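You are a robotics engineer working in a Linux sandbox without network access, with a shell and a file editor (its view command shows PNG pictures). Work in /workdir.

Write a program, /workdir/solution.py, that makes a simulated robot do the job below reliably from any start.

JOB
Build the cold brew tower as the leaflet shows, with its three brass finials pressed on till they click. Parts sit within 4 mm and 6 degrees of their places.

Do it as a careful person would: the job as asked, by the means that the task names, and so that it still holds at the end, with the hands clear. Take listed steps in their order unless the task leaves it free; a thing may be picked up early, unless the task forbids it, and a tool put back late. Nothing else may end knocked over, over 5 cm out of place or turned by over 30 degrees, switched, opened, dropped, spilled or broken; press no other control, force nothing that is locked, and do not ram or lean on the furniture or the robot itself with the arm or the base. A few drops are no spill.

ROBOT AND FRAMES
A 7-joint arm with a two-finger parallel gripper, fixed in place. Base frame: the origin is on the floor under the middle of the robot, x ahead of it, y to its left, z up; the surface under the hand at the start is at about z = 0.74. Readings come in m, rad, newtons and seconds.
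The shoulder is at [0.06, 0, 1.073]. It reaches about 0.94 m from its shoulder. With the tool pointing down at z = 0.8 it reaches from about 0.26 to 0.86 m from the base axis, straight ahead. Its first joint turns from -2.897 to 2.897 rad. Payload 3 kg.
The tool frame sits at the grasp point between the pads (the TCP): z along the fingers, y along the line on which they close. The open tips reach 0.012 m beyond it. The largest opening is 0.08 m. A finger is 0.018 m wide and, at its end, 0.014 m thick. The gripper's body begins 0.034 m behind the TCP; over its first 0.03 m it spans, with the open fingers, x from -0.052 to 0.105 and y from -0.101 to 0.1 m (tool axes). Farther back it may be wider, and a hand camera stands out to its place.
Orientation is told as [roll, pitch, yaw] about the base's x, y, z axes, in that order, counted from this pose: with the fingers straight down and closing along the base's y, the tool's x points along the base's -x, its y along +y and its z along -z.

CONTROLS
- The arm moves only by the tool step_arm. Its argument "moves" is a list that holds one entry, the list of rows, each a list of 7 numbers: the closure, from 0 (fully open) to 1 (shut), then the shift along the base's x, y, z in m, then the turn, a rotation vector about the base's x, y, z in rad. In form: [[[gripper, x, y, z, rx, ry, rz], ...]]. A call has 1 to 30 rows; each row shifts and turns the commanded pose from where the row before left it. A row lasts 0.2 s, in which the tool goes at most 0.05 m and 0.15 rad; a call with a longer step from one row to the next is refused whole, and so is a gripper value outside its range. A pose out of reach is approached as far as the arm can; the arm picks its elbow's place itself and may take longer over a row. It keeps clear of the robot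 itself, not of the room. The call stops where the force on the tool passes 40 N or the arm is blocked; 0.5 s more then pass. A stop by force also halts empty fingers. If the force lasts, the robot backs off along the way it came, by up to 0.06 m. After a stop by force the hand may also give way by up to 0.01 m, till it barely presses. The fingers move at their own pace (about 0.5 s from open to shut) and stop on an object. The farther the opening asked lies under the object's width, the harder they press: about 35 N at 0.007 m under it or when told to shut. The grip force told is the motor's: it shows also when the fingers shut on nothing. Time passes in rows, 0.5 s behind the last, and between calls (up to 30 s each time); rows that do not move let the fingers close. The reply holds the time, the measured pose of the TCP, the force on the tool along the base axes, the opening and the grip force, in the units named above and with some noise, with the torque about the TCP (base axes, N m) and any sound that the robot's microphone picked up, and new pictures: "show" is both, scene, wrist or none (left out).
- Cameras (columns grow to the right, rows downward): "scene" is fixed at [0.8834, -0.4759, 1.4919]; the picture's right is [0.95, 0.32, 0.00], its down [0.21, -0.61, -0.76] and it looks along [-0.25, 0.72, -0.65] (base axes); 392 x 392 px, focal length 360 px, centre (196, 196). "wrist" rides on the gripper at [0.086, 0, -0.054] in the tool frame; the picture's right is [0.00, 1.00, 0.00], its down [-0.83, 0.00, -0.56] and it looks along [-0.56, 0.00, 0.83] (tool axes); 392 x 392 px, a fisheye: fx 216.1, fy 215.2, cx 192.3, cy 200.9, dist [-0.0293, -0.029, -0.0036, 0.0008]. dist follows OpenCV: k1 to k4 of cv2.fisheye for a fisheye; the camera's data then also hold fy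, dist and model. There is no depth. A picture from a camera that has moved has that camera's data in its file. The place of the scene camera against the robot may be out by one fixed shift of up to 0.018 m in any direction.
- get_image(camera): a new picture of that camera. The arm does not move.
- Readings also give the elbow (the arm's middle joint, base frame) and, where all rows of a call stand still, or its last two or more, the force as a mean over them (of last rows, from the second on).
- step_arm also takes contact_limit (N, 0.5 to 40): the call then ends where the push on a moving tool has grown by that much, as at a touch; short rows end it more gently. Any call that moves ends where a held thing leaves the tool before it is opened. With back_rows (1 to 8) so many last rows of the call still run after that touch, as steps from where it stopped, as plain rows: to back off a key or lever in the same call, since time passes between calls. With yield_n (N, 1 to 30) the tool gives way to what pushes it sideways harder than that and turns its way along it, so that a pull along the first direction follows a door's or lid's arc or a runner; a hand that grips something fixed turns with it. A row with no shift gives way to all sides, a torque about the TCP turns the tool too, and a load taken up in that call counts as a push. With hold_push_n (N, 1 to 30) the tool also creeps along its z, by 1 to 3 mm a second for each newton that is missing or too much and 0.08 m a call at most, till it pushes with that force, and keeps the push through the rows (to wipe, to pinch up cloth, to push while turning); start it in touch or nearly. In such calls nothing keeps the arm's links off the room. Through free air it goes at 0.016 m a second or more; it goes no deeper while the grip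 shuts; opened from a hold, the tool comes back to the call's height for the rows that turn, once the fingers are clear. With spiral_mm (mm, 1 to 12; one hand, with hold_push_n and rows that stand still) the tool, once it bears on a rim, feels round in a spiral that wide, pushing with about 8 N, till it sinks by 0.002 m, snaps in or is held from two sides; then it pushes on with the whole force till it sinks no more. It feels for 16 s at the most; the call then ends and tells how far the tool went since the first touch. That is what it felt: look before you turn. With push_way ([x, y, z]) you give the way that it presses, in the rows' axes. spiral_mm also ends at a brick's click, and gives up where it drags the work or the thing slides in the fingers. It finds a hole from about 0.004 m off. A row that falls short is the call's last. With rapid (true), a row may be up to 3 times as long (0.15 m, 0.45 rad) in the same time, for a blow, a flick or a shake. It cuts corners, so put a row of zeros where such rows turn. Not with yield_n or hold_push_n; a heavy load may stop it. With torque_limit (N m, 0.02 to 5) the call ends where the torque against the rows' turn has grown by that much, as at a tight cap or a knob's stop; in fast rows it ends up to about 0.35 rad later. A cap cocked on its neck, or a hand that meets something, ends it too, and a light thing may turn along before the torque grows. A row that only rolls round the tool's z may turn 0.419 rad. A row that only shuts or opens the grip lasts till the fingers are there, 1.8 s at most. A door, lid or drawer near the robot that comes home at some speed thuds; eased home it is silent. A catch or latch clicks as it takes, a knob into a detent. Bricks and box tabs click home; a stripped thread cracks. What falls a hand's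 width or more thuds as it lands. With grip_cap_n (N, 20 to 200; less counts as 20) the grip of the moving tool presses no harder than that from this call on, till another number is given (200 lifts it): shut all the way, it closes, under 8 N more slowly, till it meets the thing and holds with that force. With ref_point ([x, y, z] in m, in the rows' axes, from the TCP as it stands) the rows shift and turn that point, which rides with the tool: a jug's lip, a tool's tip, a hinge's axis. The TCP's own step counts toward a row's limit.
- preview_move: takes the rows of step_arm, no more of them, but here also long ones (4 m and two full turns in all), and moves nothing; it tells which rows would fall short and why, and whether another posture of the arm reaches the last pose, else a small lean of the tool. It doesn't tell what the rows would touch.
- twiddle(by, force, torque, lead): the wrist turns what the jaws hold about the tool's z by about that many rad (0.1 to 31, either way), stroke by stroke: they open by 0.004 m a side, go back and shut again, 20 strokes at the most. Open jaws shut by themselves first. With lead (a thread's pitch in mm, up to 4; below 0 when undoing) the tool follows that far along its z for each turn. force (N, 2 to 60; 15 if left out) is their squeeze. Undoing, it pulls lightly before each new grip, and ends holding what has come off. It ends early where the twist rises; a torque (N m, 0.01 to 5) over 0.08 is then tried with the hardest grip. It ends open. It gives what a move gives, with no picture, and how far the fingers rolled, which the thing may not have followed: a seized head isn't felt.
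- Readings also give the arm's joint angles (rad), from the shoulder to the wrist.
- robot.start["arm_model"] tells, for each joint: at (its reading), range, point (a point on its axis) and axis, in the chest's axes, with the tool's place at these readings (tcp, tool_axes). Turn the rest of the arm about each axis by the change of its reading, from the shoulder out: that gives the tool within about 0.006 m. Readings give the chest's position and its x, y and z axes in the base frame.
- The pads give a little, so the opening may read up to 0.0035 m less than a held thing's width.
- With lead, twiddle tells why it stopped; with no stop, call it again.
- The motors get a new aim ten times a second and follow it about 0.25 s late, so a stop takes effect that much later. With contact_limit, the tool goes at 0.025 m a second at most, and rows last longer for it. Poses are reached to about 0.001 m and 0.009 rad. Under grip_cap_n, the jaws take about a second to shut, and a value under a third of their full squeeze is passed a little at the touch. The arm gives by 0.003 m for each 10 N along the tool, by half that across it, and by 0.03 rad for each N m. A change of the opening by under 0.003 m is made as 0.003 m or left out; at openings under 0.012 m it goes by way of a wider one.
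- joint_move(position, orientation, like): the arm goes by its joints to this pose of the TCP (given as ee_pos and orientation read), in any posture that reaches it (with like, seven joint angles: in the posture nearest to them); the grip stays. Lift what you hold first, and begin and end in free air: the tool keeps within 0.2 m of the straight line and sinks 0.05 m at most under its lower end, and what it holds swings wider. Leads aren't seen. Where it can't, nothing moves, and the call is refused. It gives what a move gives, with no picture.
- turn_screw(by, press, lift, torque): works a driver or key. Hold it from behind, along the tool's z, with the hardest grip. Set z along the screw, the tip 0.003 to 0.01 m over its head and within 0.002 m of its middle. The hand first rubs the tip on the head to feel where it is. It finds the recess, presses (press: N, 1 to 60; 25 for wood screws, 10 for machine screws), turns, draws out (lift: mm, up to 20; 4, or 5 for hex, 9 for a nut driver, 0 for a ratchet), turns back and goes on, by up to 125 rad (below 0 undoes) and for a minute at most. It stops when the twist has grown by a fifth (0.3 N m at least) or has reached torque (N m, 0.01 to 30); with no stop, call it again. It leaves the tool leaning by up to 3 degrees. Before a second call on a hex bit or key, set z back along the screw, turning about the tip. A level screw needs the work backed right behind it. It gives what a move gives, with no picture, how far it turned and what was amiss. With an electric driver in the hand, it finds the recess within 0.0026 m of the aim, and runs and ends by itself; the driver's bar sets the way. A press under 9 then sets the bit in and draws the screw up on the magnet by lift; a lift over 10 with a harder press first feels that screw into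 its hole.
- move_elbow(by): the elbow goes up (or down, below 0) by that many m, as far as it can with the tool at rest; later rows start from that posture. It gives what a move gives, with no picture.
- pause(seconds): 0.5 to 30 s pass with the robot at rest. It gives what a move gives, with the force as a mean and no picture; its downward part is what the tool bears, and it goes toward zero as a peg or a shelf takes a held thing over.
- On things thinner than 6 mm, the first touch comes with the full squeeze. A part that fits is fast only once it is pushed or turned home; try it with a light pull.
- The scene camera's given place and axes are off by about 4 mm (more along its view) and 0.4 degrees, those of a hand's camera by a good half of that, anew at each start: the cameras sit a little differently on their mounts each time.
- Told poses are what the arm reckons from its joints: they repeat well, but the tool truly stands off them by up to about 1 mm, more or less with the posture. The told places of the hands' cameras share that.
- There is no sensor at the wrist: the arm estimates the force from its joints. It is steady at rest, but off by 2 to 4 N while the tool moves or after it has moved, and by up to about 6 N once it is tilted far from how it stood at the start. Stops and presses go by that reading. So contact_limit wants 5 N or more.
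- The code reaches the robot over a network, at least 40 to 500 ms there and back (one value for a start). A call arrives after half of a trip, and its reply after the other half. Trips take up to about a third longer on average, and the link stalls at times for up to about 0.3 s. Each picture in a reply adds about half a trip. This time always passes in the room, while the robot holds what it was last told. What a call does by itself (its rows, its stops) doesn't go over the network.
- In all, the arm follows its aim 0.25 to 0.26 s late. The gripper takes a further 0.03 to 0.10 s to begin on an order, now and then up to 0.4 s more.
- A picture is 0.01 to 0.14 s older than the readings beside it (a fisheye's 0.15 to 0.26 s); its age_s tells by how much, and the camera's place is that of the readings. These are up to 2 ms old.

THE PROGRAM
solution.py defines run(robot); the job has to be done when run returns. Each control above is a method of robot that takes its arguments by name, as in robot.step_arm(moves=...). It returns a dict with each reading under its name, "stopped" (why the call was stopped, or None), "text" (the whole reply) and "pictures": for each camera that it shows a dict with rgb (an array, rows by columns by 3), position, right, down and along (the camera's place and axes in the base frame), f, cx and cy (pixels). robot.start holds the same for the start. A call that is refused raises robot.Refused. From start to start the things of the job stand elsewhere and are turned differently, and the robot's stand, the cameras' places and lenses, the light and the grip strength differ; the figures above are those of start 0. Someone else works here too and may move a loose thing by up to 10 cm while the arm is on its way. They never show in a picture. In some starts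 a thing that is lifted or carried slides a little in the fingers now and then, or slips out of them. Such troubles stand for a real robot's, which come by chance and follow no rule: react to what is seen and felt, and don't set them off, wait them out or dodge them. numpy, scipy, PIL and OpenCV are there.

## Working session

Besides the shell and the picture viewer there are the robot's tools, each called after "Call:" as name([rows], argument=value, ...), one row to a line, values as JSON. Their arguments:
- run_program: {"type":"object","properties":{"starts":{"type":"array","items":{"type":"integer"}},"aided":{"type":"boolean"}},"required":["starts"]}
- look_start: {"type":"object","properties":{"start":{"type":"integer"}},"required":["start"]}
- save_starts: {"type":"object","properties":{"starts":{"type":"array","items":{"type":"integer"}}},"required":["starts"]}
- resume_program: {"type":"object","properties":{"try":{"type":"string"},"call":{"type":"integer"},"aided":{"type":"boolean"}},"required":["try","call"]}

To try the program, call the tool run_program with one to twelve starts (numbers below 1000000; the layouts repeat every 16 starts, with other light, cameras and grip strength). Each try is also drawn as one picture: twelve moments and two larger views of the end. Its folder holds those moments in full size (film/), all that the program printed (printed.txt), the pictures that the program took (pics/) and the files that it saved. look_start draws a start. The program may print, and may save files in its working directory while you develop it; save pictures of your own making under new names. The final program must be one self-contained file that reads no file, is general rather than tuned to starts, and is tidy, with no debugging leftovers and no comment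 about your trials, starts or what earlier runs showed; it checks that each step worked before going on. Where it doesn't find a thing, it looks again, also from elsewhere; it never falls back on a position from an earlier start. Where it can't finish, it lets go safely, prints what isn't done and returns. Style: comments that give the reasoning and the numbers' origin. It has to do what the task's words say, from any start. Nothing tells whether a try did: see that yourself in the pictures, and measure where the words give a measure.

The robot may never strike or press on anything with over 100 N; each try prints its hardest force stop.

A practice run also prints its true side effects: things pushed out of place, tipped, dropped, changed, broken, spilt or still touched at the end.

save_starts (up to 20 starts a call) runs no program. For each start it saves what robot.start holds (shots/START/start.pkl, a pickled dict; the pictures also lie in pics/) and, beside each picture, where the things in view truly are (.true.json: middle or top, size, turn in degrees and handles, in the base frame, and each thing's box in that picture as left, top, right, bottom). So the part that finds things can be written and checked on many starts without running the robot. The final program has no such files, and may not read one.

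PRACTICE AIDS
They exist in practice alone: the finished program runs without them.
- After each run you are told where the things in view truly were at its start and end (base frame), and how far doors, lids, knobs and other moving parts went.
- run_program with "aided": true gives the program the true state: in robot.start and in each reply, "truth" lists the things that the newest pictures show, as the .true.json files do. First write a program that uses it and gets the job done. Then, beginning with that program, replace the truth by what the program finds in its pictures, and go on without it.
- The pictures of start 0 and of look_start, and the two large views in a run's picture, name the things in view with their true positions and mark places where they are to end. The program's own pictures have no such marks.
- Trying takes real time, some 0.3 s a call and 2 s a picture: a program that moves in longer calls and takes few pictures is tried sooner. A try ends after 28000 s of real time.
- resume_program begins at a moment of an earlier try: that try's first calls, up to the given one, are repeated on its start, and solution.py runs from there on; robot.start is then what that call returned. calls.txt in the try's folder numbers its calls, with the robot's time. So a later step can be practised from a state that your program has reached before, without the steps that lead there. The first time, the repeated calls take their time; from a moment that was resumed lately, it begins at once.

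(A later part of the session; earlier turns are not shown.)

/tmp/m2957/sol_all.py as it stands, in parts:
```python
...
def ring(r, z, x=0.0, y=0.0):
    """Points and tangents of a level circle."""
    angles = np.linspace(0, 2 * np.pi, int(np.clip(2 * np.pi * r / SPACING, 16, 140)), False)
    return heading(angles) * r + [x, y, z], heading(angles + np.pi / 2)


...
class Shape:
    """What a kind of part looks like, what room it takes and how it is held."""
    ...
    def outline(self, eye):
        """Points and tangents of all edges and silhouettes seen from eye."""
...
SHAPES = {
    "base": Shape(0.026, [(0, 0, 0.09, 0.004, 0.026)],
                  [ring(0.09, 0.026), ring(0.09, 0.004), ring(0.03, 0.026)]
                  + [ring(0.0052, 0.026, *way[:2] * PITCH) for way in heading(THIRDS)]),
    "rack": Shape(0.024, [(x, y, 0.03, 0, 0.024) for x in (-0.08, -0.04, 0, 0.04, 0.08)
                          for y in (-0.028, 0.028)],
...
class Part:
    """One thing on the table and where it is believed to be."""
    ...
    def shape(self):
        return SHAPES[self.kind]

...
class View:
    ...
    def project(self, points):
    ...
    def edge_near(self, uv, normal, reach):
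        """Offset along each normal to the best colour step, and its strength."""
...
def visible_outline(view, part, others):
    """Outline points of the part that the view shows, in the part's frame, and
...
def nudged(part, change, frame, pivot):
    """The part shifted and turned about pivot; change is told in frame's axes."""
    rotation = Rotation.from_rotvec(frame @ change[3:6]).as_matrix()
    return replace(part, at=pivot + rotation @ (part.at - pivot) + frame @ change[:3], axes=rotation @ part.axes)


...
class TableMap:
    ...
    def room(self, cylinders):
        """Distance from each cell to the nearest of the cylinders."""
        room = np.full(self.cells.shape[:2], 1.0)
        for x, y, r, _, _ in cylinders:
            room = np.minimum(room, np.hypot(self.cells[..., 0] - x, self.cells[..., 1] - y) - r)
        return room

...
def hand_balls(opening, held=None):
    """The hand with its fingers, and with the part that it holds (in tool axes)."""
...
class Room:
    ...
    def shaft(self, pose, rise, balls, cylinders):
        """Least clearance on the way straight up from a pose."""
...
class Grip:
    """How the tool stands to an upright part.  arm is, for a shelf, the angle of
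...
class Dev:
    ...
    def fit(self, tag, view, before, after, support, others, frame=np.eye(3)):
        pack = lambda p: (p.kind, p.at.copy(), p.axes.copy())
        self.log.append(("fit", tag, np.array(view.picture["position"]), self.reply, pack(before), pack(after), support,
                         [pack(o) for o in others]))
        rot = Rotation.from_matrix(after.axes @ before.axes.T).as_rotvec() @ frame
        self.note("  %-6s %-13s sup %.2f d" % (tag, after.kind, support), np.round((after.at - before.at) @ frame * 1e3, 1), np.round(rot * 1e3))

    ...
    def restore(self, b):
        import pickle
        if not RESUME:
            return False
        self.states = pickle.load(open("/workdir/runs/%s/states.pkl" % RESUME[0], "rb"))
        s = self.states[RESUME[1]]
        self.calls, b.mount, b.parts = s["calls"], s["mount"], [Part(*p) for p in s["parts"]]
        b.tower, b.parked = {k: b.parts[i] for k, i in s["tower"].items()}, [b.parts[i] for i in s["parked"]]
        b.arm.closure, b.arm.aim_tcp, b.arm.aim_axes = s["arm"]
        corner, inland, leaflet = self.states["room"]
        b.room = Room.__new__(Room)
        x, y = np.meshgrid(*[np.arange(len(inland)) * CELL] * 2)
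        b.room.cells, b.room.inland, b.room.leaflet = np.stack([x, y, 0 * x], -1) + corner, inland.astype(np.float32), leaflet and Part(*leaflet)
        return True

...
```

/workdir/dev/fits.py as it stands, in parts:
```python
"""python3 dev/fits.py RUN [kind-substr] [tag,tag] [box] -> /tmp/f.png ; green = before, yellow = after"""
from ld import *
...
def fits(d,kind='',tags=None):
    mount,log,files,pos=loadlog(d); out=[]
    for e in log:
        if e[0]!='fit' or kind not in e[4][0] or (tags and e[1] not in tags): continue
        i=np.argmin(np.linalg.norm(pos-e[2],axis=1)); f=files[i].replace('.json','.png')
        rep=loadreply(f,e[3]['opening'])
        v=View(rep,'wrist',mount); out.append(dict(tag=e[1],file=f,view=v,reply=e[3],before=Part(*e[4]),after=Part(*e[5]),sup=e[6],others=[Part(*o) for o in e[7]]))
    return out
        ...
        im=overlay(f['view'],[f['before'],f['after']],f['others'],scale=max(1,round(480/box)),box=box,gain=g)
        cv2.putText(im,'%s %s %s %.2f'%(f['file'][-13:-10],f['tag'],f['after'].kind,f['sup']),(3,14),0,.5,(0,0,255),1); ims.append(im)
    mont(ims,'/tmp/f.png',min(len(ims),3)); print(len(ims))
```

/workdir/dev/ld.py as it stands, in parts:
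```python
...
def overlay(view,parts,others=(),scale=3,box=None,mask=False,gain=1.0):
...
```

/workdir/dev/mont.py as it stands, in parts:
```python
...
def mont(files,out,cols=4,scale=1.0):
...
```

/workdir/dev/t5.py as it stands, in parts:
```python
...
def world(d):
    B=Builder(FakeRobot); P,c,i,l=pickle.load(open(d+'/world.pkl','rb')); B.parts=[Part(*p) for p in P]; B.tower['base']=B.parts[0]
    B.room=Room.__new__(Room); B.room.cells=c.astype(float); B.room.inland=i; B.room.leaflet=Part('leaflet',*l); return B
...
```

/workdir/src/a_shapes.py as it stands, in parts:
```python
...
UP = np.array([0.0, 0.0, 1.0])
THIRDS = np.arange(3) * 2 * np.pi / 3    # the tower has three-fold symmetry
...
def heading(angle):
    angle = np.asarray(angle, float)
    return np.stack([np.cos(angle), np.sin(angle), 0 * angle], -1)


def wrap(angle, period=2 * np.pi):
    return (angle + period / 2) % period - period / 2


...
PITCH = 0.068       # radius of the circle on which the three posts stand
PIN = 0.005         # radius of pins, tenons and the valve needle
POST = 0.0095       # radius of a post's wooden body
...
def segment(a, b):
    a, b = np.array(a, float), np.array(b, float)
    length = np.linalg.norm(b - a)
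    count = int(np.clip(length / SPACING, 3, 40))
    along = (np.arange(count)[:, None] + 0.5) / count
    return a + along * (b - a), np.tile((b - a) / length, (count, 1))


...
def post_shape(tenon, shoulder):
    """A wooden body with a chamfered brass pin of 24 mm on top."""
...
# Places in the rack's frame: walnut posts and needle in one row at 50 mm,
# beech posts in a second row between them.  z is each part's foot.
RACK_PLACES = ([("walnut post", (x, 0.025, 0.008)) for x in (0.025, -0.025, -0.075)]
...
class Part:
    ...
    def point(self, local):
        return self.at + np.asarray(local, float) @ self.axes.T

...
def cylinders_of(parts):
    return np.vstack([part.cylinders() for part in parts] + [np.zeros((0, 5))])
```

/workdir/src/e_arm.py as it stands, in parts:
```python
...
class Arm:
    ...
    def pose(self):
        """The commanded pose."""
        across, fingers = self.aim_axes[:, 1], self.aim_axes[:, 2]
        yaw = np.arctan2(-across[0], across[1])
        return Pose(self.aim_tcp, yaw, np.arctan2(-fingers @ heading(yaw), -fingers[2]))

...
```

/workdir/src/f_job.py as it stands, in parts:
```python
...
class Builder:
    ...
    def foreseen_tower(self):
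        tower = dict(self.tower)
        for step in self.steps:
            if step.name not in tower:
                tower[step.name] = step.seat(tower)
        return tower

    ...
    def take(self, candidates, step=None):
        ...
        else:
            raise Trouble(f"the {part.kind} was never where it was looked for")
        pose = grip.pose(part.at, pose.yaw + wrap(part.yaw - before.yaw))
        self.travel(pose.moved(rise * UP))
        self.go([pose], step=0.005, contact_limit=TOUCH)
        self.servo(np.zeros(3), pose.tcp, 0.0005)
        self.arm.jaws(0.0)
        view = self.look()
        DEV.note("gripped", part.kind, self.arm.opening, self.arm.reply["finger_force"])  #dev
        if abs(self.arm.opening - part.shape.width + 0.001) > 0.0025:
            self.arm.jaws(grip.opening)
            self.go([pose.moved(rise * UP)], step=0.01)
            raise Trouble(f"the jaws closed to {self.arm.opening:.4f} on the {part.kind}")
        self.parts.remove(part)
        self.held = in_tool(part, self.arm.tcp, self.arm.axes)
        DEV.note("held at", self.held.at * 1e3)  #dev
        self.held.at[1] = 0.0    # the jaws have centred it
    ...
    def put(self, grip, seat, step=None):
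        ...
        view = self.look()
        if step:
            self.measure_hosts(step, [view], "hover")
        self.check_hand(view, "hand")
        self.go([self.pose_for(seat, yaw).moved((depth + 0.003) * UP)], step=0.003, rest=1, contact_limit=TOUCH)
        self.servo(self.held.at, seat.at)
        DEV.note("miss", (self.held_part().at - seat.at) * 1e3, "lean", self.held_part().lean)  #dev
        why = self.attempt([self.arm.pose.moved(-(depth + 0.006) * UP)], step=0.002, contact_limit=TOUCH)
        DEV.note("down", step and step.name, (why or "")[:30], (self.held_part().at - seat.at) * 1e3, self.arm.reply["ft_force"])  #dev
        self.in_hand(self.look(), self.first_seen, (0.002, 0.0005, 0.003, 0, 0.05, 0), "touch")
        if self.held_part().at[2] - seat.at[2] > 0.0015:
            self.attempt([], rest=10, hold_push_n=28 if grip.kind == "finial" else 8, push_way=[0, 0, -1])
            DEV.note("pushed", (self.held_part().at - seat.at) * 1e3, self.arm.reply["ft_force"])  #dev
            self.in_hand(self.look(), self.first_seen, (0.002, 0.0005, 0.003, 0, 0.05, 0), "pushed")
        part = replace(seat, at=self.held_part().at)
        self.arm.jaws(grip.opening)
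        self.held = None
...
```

View /workdir/runs/019_start24/film.png

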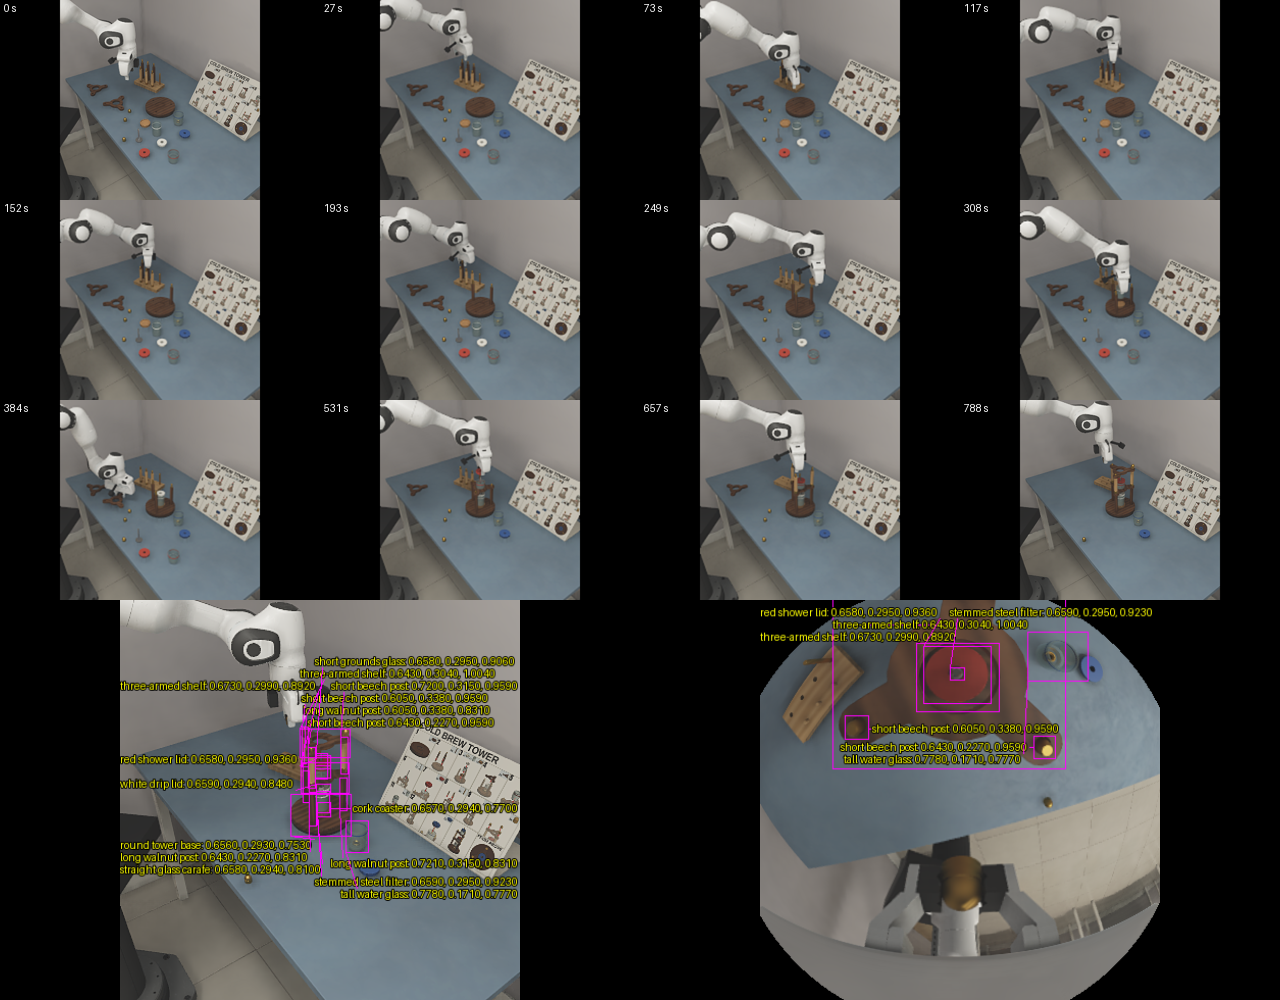

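```bash
cd /workdir
python3 - <<'EOF'
import sys; sys.path.insert(0,'dev')
from fits import *
F=fits('runs/019_start24'); ims=[]
for kind,tag,k in [('filter','touch',0),('filter','placed',0),('red lid','touch',0),('red lid','placed',0),('finial','ref',0),('finial','hand',0),('finial','touch',0),('finial','pushed',0)]:
    f=[f for f in F if f['after'].kind==kind and f['tag']==tag][k]
    im=overlay(f['view'],[],scale=2,gain=1.3)[160:720,200:560]
    cv2.putText(im,'%s %s %s'%(f['file'][-13:-10],tag,kind),(3,14),0,.5,(0,0,255),1); ims.append(im)
mont(ims,'/tmp/f.png',4)
m,log=pickle.load(open('runs/019_start24/log.pkl','rb'))
for e in log:
    if e[0]=='call' and 742<e[1]['clock']<755: r=e[1]; print(round(r['clock'],1),np.array(r['ee_pos'])*1e3,r['ft_force'],r['opening'],r['finger_force'],e[2],e[3][1:4]*1e3,r.get('heard'),(r['stopped'] or '')[:40])
print([e[1]['text'] for e in log if e[0]=='call' and 747<e[1]['clock']<749])
EOF
```

```text
742.8 [ 725.   316.2 1039.1] [-1.3, 0.2, 0.1] 0.0181 30.2 {} [ 0.054 -0.497  0.   ] None 
744.7 [ 724.9  316.4 1034.6] [-0.4, -1.7, 0.9] 0.0181 30.4 {'contact_limit': 7.0} [  0.   0. -18.] None stopped in row 6: the force on the tool 
745.8 [ 725.   316.3 1034.6] [-0.3, -1.7, 0.4] 0.0181 30.3 {} [0. 0. 0.] None 
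748.5 [ 726.   317.  1023.6] [-0.6, -1.5, 27.2] 0.0183 30.3 {'hold_push_n': 28, 'push_way': [0, 0, -1]} [0. 0. 0.] None 
749.5 [ 726.   317.1 1023.5] [-0.6, -1.5, 26.8] 0.0183 30.1 {} [0. 0. 0.] None 
751.8 [ 727.3  317.8 1024. ] [-1.2, -1.4, 0.5] 0.0302 0.1 {} [0. 0. 0.] None 
754.1 [ 724.7  316.3 1053. ] [-0.7, -0.9, 0.0] 0.0302 0.0 {} [ 0.  0. 47.] None 
["clock: 748.5\nee_pos: [0.726, 0.317, 1.0236]\norientation: [0.002, -0.025, 0.441]\nft_force: [-0.6, -1.5, 27.2]\nmean force: [-0.21, -1.16, 19.9]\nwrist_torque: [0.03, 0.03, 0.06]\nopening: 0.0183\nfinger_force: 30.3\njoint angles: [0.604, 0.656, -0.232, 1.258, 0.152, 1.22, -0.072]\nelbow: [0.282, 0.13, 1.2738]\njoints allow a turn about the tool's z of: [2.269, -3.84]\nchest position: [-0.0006, -0.0002, 1.0731]\nchest axes: [[1.0, 0.0, 0.0006], [0.0, 1.0, 0.0003], [-0.0006, -0.0003, 1.0]]"]
```

View /tmp/f.png

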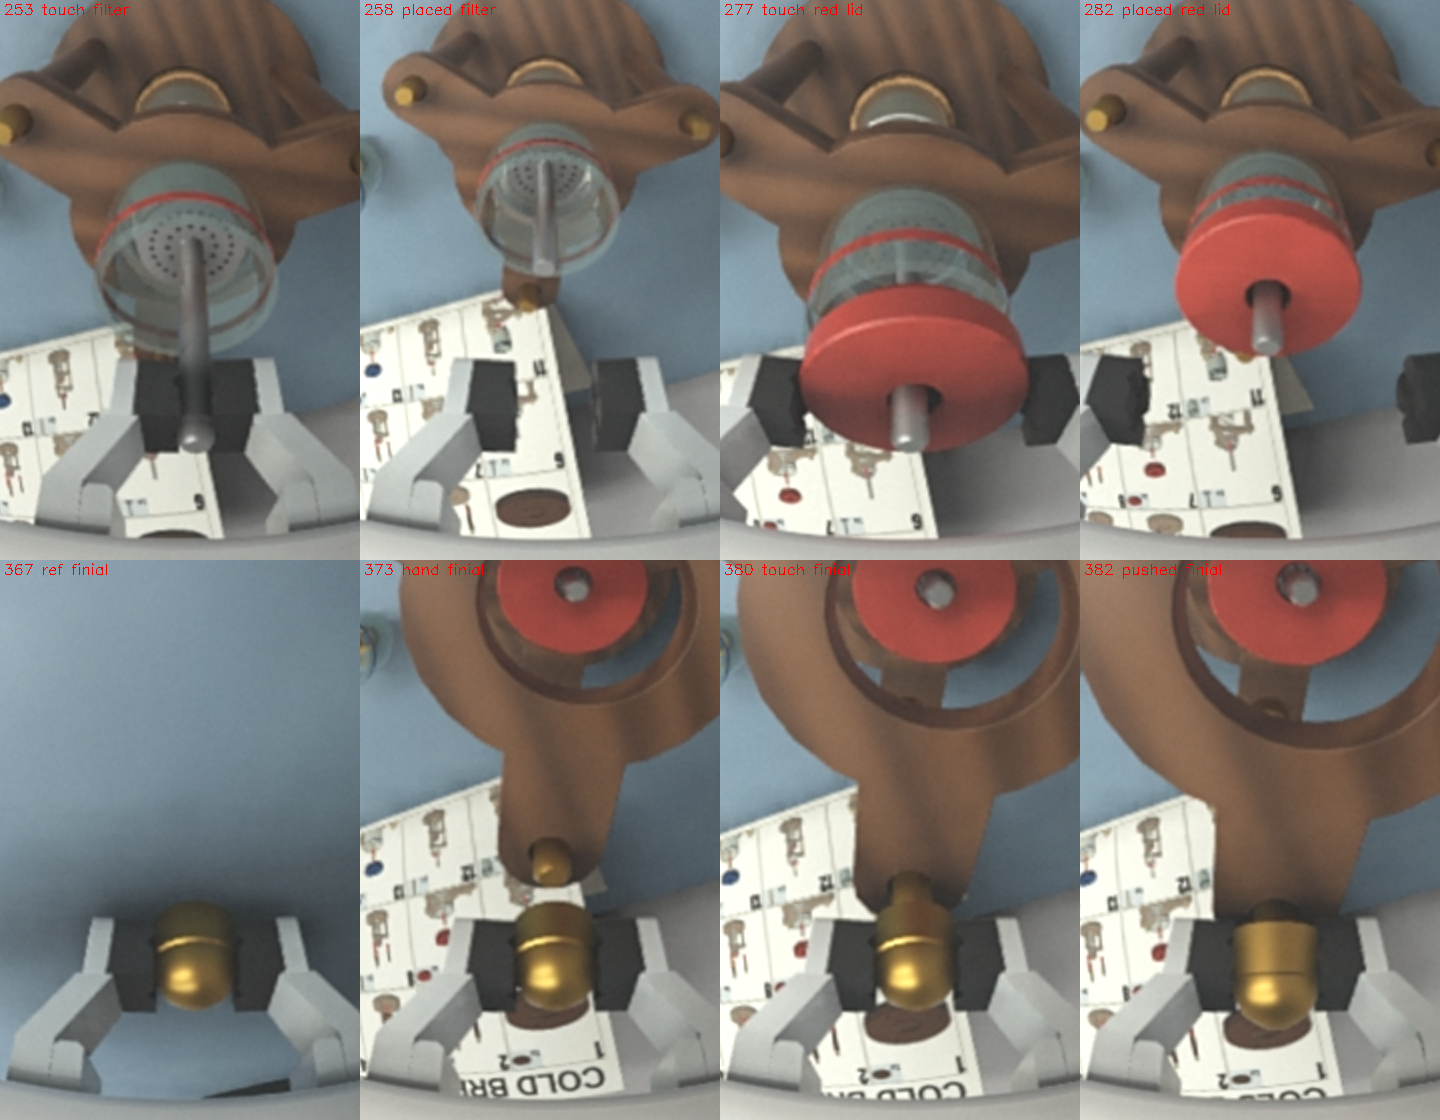

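```bash
cd /workdir && python3 - <<'EOF'
import sys; sys.path.insert(0,'dev')
from fits import *
F=fits('runs/019_start24'); ims=[]
def crop(f,p,box=70,sc=6,gain=1.4):
    uv=f['view'].project(p[None])[0]; a=np.clip((uv-box/2).astype(int),0,392-box)
    im=(f['view'].rgb[a[1]:a[1]+box,a[0]:a[0]+box,::-1]*gain).clip(0,255).astype(np.uint8)
    im=cv2.resize(im,None,fx=sc,fy=sc,interpolation=cv2.INTER_CUBIC); cv2.putText(im,'%s %s %s'%(f['file'][-13:-10],f['tag'],f['after'].kind),(3,14),0,.5,(0,0,255),1); return im
for kind,tag,k,z in [('beech post','hand0',0,.108),('beech post','placed',0,.108),('beech post','hand',0,0.01),('beech post','aim',3,.115),('finial','hand0',0,.012),('finial','locate',0,.012)]:
    f=[f for f in F if f['after'].kind==kind and f['tag']==tag][k]
    ims.append(crop(f,f['before'].point([0,0,z]),box=80 if 'hand0' in tag else 60,sc=6 if 'hand0' in tag else 8))
mont(ims,'/tmp/f.png',3)
EOF
```

```text
(no output)
```

View /tmp/f.png

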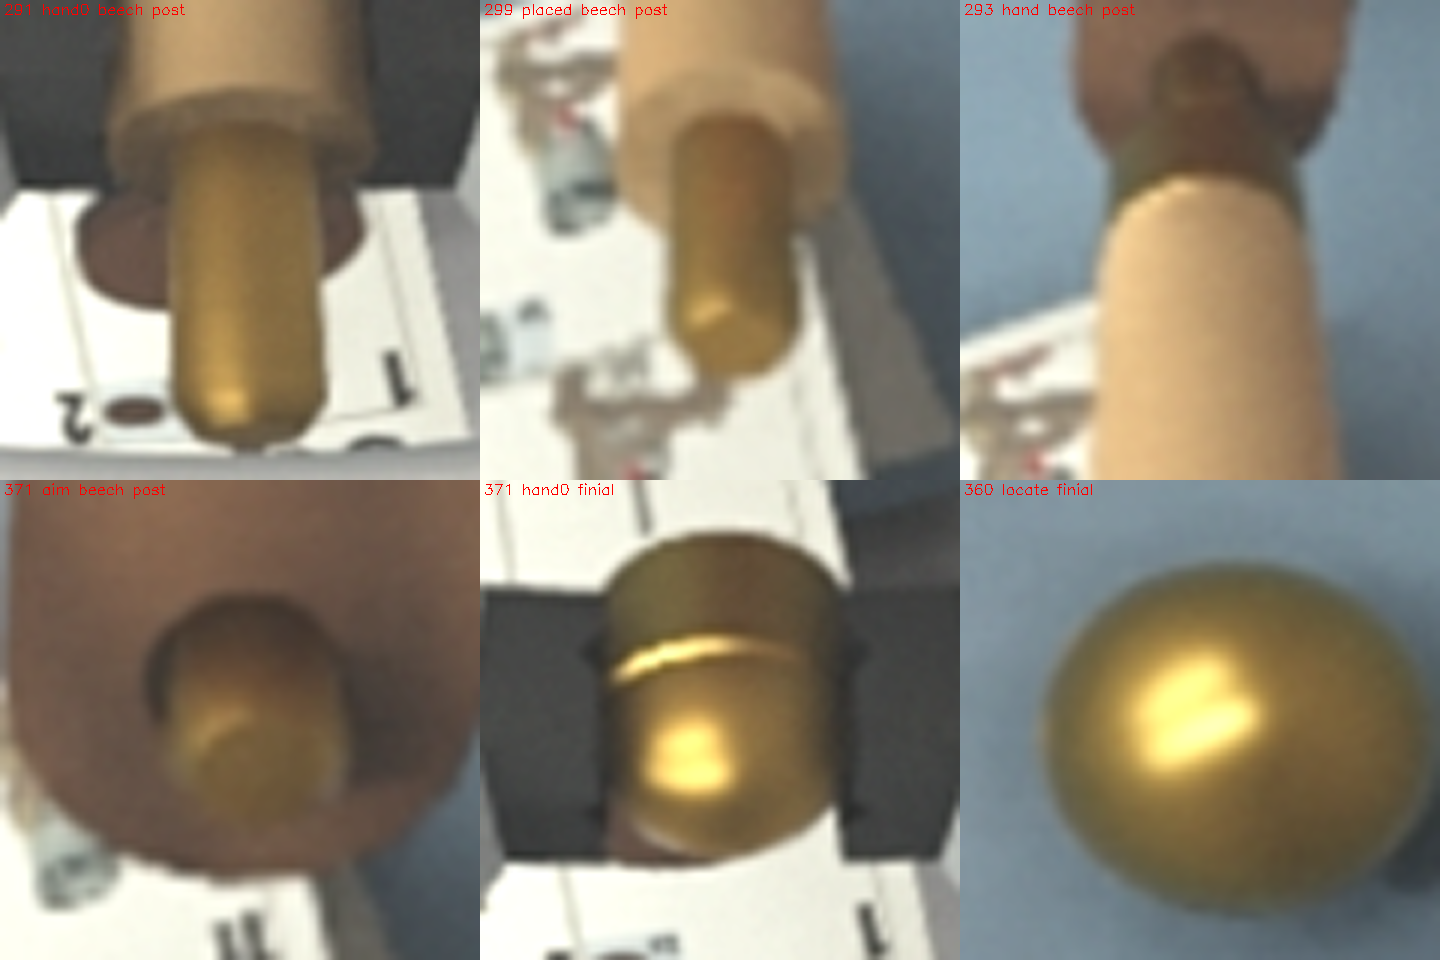

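```bash
cd /workdir && cat > dev/dims2.py <<'EOF'
from fits import *
import sol_all as S
def gather(F,kind,at,maxd=0.2,tol=0.006,t=(0,1e9)):
    out={}
    for f in F:
        if not t[0]<=f['reply']['clock']<=t[1]: continue
        cand=f['others']+([f['after']] if f['tag'] in('locate','aim','hover','placed') else [])
        me=[p for p in cand if p.kind==kind and np.linalg.norm(p.at-at)<tol]
        if not me or np.linalg.norm(f['view'].eye-me[0].point([0,0,me[0].shape.height]))>maxd: continue
        oth=[p for p in f['others']+[f['after']] if p is not me[0]]
        if len(oth)>=len(out.get(f['file'],(0,[]))[1]): out[f['file']]=(f['view'],oth)
    return list(out.values())
def fitd(groups,kind,make,d0,spread6,dspread=0.002,reaches=(3,2,2,1.5,1.5)):
    """groups: [(part,[(view,others)])] share the dims"""
    d0=np.array(d0,float); n=len(d0); G=len(groups); keep=S.SHAPES[kind]
    sp=np.r_[np.ones(n)*dspread,np.tile(spread6,G)]; v=np.zeros(len(sp)); free=np.flatnonzero(sp)
    ap=lambda v:([nudged(g[0],v[n+6*i:n+6*i+6],np.eye(3),g[0].at) for i,g in enumerate(groups)],make(*(d0+v[:n])))
    for reach in reaches:
        P,sh=ap(v); S.SHAPES[kind]=sh; E=[]
        for i,g in enumerate(groups):
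          for w,oth in g[1]:
            p=P[i]; eye=(w.eye-p.at)@p.axes; allp,_=sh.outline(eye); pts,nr=visible_outline(w,p,oth)
            if not len(pts): continue
            idx=[np.argmin(np.linalg.norm(allp-q,axis=1)) for q in pts]
            uv=w.project(p.point(pts)); o,st=w.edge_near(uv,nr,reach); E.append((i,w,eye,idx,nr,uv+o[:,None]*nr,st,len(allp)))
        def mis(v):
            P,sh=ap(v); out=[]
            for i,w,eye,idx,nr,e,st,N in E:
                a=sh.outline(eye)[0]
                if len(a)!=N: return None
                out.append(((w.project(P[i].point(a[idx]))-e)*nr).sum(1))
            return np.concatenate(out)
        st=np.concatenate([f[6] for f in E]); tr=st**2/(st**2+36); m=mis(v); J=[]
        for i in free:
            h=1e-7*np.eye(len(v))[i]; a=mis(v+h); J.append((a-m)/1e-7 if a is not None else (m-mis(v-h))/1e-7)
        J=np.array(J).T; step=np.zeros(len(free))
        for _ in range(8):
            w_=tr/(1+((m+J@step)/(.2*reach))**2); N=J.T@(J*w_[:,None])+np.diag(sp[free]**-2.); step=-np.linalg.solve(N,J.T@(w_*m)+v[free]/sp[free]**2)
        v[free]+=step
    P,sh=ap(v); S.SHAPES[kind]=keep
    print(kind,'views',len(E),'dims',(d0+v[:n])*1e3,'sup %.2f'%np.mean((np.abs(m+J@step)<.8)*tr),'pose',*[v[n+6*i:n+6*i+6][np.array(spread6)>0]*1e3 for i in range(G)])
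    return P,sh
def tower(run,name):
    s=pickle.load(open('runs/%s/states.pkl'%run,'rb'))[name]; return {k:Part(*s['parts'][i]) for k,i in s['tower'].items()},[Part(*p) for p in s['parts']]
def atz(p,z): return replace(p,at=np.r_[p.at[:2],z])
EOF
cat > /tmp/d.py <<'EOF'
import sys; sys.path.insert(0,'dev')
from dims2 import *
F=fits('runs/018_start24')+fits('runs/019_start24'); T,_=tower('019_start24','finial 1')
def post(b):
    def mk(R,sh,r,c,rt,top,b2):
        return Shape(top,[(0,0,R,b,sh),(0,0,r,0,c),(0,0,rt,0,top)],[ring(R,b),ring(R,b2),ring(R,sh),ring(r,sh),ring(rt,top)],[(0,0,R,b,sh),(0,0,r,sh,c)])
    return mk
g=[(T['walnut post %d'%i],gather(F,'walnut post',T['walnut post %d'%i].at,.17,t=(0,392))) for i in (1,2,3)]
fitd(g,'walnut post',post(.016),[.0095,.136,.005,.156,.0035,.158,.016],[.002,.002,0,.01,.01,0])
g=[(atz(T['beech post %d'%i],.898),gather(F,'beech post',T['beech post %d'%i].at,.17,t=(0,692))) for i in (1,2,3)]
fitd(g,'beech post',post(.0),[.0095,.100,.005,.120,.0035,.122,.013],[.002,.002,0,.01,.01,0])
EOF
python3 /tmp/d.py
```

```text
walnut post views 54 dims [  9.324 136.633   4.916 156.001   5.094 159.264  16.   ] sup 0.61 pose [-1.103 -0.45  -0.03  -3.671] [-0.426 -0.246 -0.522 -1.09 ] [ 0.648  0.04  -1.842 -2.453]
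beech post views 13 dims [  9.428 100.641   4.924 120.001   3.324 122.598  15.725] sup 0.82 pose [-0.412 -0.488 -4.236  0.012] [ 0.448 -0.63  -2.137 -0.924] [ 0.094 -0.114 -2.828  0.121]
```

```bash
cd /workdir && cat > /tmp/d.py <<'EOF'
import sys; sys.path.insert(0,'dev')
from dims2 import *
F=fits('runs/018_start24')+fits('runs/019_start24'); T,_=tower('019_start24','finial 1')
def table(kind,k=0):
    l=[f for f in F if f['tag']=='locate' and f['after'].kind==kind][k]; r=[f for f in F if f['tag']=='ref' and f['after'].kind==kind][k]
    return [(l['after'],[(l['view'],l['others'])]),(atz(r['after'],.74),[(r['view'],r['others'])])]
def inhand(kind): return [(f['after'],[(f['view'],[])]) for f in F if f['tag']=='hand0' and f['after'].kind==kind]
def built(name,z,d=.2,**k): return [(atz(T[name],z),gather(F,T[name].kind,T[name].at,d,**k))]
xy=[.002,.002,0,0,0,0]
def lid(R,b,t,h): return Shape(.016,[(0,0,R,b,t)],[ring(R,t),ring(R,b),ring(h,t)],[(0,0,R,b,t)])
for k,z,d in (('white lid',.840,[.025,.006,.016,.008]),('red lid',.928,[.027,.006,.016,.0062])):
    fitd(table(k),k,lid,d,xy); fitd(built(k,z),k,lid,d,xy)
def coaster(R,ri,t,b,f): return Shape(.016,[(0,0,R,b,t)],[ring(R,t),ring(R,b),ring(ri,t)],[(0,0,R,b,t)])
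fitd(table('coaster'),'coaster',coaster,[.029,.026,.016,0,.012],xy); fitd(built('coaster',.762,t=(0,311)),'coaster',coaster,[.029,.026,.016,.004,.012],xy)
def glass(foot):
    return lambda R,Rb,b0,b1,t,ri: Shape(t,[(0,0,R,foot,t)],[ring(Rb,b0),ring(Rb,b1),ring(R,t),ring(ri,t)],[(0,0,R,foot,t)],clear=True)
for k,z,ft,d in (('carafe',.774,0,[.025,.025,.056,.06,.072,.022]),('grounds glass',.878,.02,[.027,.027,.044,.048,.056,.024])):
    fitd(table(k),k,glass(ft),d,xy); fitd(built(k,z,.14),k,glass(ft),d,xy)
def filt(R,h,r,t): return Shape(t,[(0,0,R,0,h),(0,0,r,0,t)],[ring(R,h),ring(R,0),ring(r,t),ring(r,h)],[(0,0,r,h,t)])
fitd(table('filter'),'filter',filt,[.0185,.0035,.004,.08],xy)
def fin(R,h,r,z): return Shape(.024,[(0,0,R,0,h),(0,0,.006,0,.02)],[ring(R,0),ring(R,h)],[(0,0,R,0,h)],[(0,0,r,z)])
fitd(table('finial')+table('finial',1),'finial',fin,[.01,.013,.0095,.014],xy)
fitd(inhand('finial'),'finial',fin,[.01,.013,.0095,.014],[.002,.002,.0005,0,0,0])
def shelf(inner,outer,half,hole,pitch,endc,top):
    edges, solid = [ring(inner, top)], [(0, 0, outer, 0, top)]
    rim, rt = ring(outer, top); bare = np.abs(wrap(np.arctan2(rim[:, 1], rim[:, 0]), THIRDS[1])) > 0.45
    edges.append((rim[bare], rt[bare]))
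    for way, across in zip(heading(THIRDS), heading(THIRDS + np.pi / 2)):
        end, et = ring(half, top, *way[:2] * endc); beyond = end @ way > endc+.001
        edges += [ring(hole, top, *way[:2] * pitch), (end[beyond], et[beyond])]
        for side in (-half * across + top * UP, half * across + top * UP): edges.append(segment(side + .0405 * way, side + PITCH * way))
        solid += [(*way[:2] * r, half, 0, top) for r in (0.043, 0.055, endc)]
    return Shape(top, solid, edges)
d=[.023,.0405,.015,.0058,.068,.068,.012]; s6=[.002,.002,0,0,0,.02]
fitd(table('shelf')+table('shelf',1),'shelf',shelf,d,s6); fitd(built('lower shelf',.886,.16,t=(0,660)),'shelf',shelf,d,s6);fitd(built('upper shelf',.998,.16),'shelf',shelf,d,s6)
def base(R,zb,rr,rh,rp,t): return Shape(.026,[(0,0,R,zb,t)],[ring(R,t),ring(R,zb),ring(rr,t)]+[ring(rh,t,*w[:2]*rp) for w in heading(THIRDS)])
fitd(built('base',.74,.25,t=(0,262)),'base',base,[.09,.004,.03,.0052,.068,.026],s6)
EOF
python3 /tmp/d.py
```

```text
white lid views 2 dims [24.905  7.447 16.301  7.836] sup 0.93 pose [ 0.006 -0.001] [-0.392  0.208]
white lid views 3 dims [24.972  7.053 15.874  7.869] sup 0.91 pose [-0.328 -0.128]
red lid views 2 dims [27.029  7.127 15.846  6.194] sup 0.84 pose [ 0.005 -0.006] [0.099 0.004]
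red lid views 12 dims [26.834  7.184 15.959  6.455] sup 0.87 pose [-0.766 -0.479]
coaster views 2 dims [28.895 26.065 15.843  1.313 12.   ] sup 0.78 pose [-0.025  0.004] [ 0.005 -0.006]
coaster views 1 dims [28.86  25.903 16.108  3.723 12.   ] sup 0.83 pose [-0.192 -0.349]
carafe views 2 dims [24.801 24.809 56.598 61.142 72.952 21.66 ] sup 0.64 pose [ 0.064 -0.051] [-0.595 -0.096]
carafe views 4 dims [25.038 24.76  60.911 60.967 72.525 21.892] sup 0.65 pose [-1.206 -0.924]
grounds glass views 2 dims [26.338 26.542 45.574 49.719 57.656 23.381] sup 0.73 pose [-0.384  0.034] [-1.467  0.18 ]
grounds glass views 10 dims [26.979 26.997 44.471 48.873 56.883 23.908] sup 0.64 pose [-0.695 -1.723]
filter views 2 dims [19.134  0.168  4.119 78.569] sup 0.90 pose [-0.142 -0.081] [2.524 0.112]
finial views 4 dims [ 9.885 12.266  9.749 12.414] sup 0.69 pose [-0.107  0.128] [-0.146  0.207] [-0.009  0.076] [ 0.022 -0.081]
finial views 2 dims [ 9.711 12.163  9.459 13.521] sup 0.80 pose [-0.256 -0.193 -0.045] [-0.219 -0.22  -0.021]
shelf views 4 dims [22.791 39.323 14.372  5.604 65.823 65.623 14.273] sup 0.79 pose [0.342 0.29  0.582] [-0.009 -0.95  -4.714] [0.562 0.147 3.238] [-0.691 -0.644  3.908]
shelf views 11 dims [23.574 40.604 14.911  5.951 68.047 67.55  12.375] sup 0.71 pose [0.038 0.14  0.29 ]
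shelf views 6 dims [23.544 40.475 14.958  6.063 67.89  67.232 12.715] sup 0.75 pose [-0.294 -0.076 -0.504]
base views 19 dims [89.834  1.399 30.001  5.258 68.058 26.153] sup 0.79 pose [-0.007  0.145 -0.214]
```

```bash
cd /workdir && cat > /tmp/d.py <<'EOF'
import sys; sys.path.insert(0,'dev')
from dims2 import *
F=fits('runs/018_start24')+fits('runs/019_start24'); T,_=tower('019_start24','finial 1')
def post(b):
    def mk(R,sh,r,c,rt,top):
        return Shape(top,[(0,0,R,b,sh),(0,0,r,0,c),(0,0,rt,0,top)],[ring(R,b),ring(R,sh),ring(r,sh),ring(rt,top)],[(0,0,R,b,sh),(0,0,r,sh,c)])
    return mk
g=[(T['walnut post %d'%i],gather(F,'walnut post',T['walnut post %d'%i].at,.14,t=(0,392))) for i in (1,2,3)]
for top in (.160,.162,.164): fitd(g,'walnut post',post(.016),[.0095,.1365,.005,top-.002,.0034,top],[.002,.002,0,.01,.01,0])
def table(kind,k=0):
    l=[f for f in F if f['tag']=='locate' and f['after'].kind==kind][k]; r=[f for f in F if f['tag']=='ref' and f['after'].kind==kind][k]
    return [(l['after'],[(l['view'],l['others']),(r['view'],r['others'])])]
def filt(R,h,b,r,t,c,rt): return Shape(t,[(0,0,R,b,h),(0,0,r,0,c),(0,0,rt,0,t)],[ring(R,h),ring(R,b),ring(rt,t),ring(r,h)],[(0,0,r,h,c)])
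P,sh=fitd(table('filter'),'filter',filt,[.0185,.003,0,.004,.08,.079,.0035],[.002,.002,0,0,0,0]); S.SHAPES['filter']=sh
ims=[overlay(v,P,scale=5,box=96,gain=1.2) for v,_ in table('filter')[0][1]]
v=table('filter')[0][1][1][0]; uv=v.project(P[0].at[None])[0].astype(int); ims.append(cv2.resize((v.rgb[uv[1]-40:uv[1]+40,uv[0]-40:uv[0]+40,::-1]*1.2).clip(0,255).astype(np.uint8),None,fx=6,fy=6,interpolation=cv2.INTER_CUBIC))
mont(ims,'/tmp/f.png',3)
# cage clearance
sys.path.insert(0,'dev'); import t5
B=t5.world('runs/009_start24'); S.SHAPES['walnut post']=post_shape(.016,.136); S.SHAPES['walnut post'].solid=[(0,0,POST,.016,.136),(0,0,PIN,0,.162)]
tw=B.foreseen_tower(); cyl=cylinders_of([tw['walnut post %d'%i] for i in (1,2,3)])
for k in ('coaster','carafe','white lid'):
  for dy in (0,.04,-.04):
    print(k,dy,[round(1e3*B.room.shaft(Grip(k,0,behind=b).pose(tw[k].at,tw[k].yaw+dy),.1,hand_balls(Grip(k,0).opening),cyl),1) for b in (0,.002,.004,.006,.008)])
EOF
python3 /tmp/d.py
```

```text
walnut post views 41 dims [  9.328 136.669   4.927 157.998   3.457 162.666] sup 0.65 pose [-1.102 -0.65  -1.655 -3.736] [-0.399 -0.187 -0.077 -1.358] [ 0.627  0.045 -1.852 -2.31 ]
walnut post views 41 dims [  9.328 136.668   4.928 159.997   3.371 162.727] sup 0.65 pose [-1.122 -0.672 -1.917 -3.43 ] [-0.397 -0.185 -0.053 -1.376] [ 0.623  0.04  -1.928 -2.269]
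walnut post views 41 dims [  9.328 136.665   4.921 161.996   3.375 162.729] sup 0.65 pose [-1.124 -0.665 -1.857 -3.369] [-0.4   -0.187 -0.071 -1.343] [ 0.621  0.04  -1.909 -2.229]
filter views 2 dims [18.48   4.947  4.843  4.2   80.012 79.     3.878] sup 0.88 pose [0.013 0.244]
coaster 0 [np.float64(-5.7), np.float64(-3.8), np.float64(-1.9), np.float64(-0.5), np.float64(-2.5)]
coaster 0.04 [np.float64(-5.9), np.float64(-3.9), np.float64(-1.9), np.float64(-0.2), np.float64(-2.0)]
coaster -0.04 [np.float64(-8.0), np.float64(-6.1), np.float64(-4.2), np.float64(-2.2), np.float64(-2.0)]
carafe 0 [np.float64(3.6), np.float64(3.5), np.float64(1.5), np.float64(-0.5), np.float64(-1.3)]
carafe 0.04 [np.float64(1.6), np.float64(3.5), np.float64(1.8), np.float64(-0.2), np.float64(-1.3)]
carafe -0.04 [np.float64(1.6), np.float64(3.5), np.float64(1.8), np.float64(-0.2), np.float64(-1.3)]
white lid 0 [np.float64(8.1), np.float64(8.0), np.float64(6.0), np.float64(4.0), np.float64(2.0)]
white lid 0.04 [np.float64(6.1), np.float64(8.0), np.float64(6.3), np.float64(4.3), np.float64(2.5)]
white lid -0.04 [np.float64(6.1), np.float64(8.0), np.float64(6.3), np.float64(4.3), np.float64(2.5)]
```

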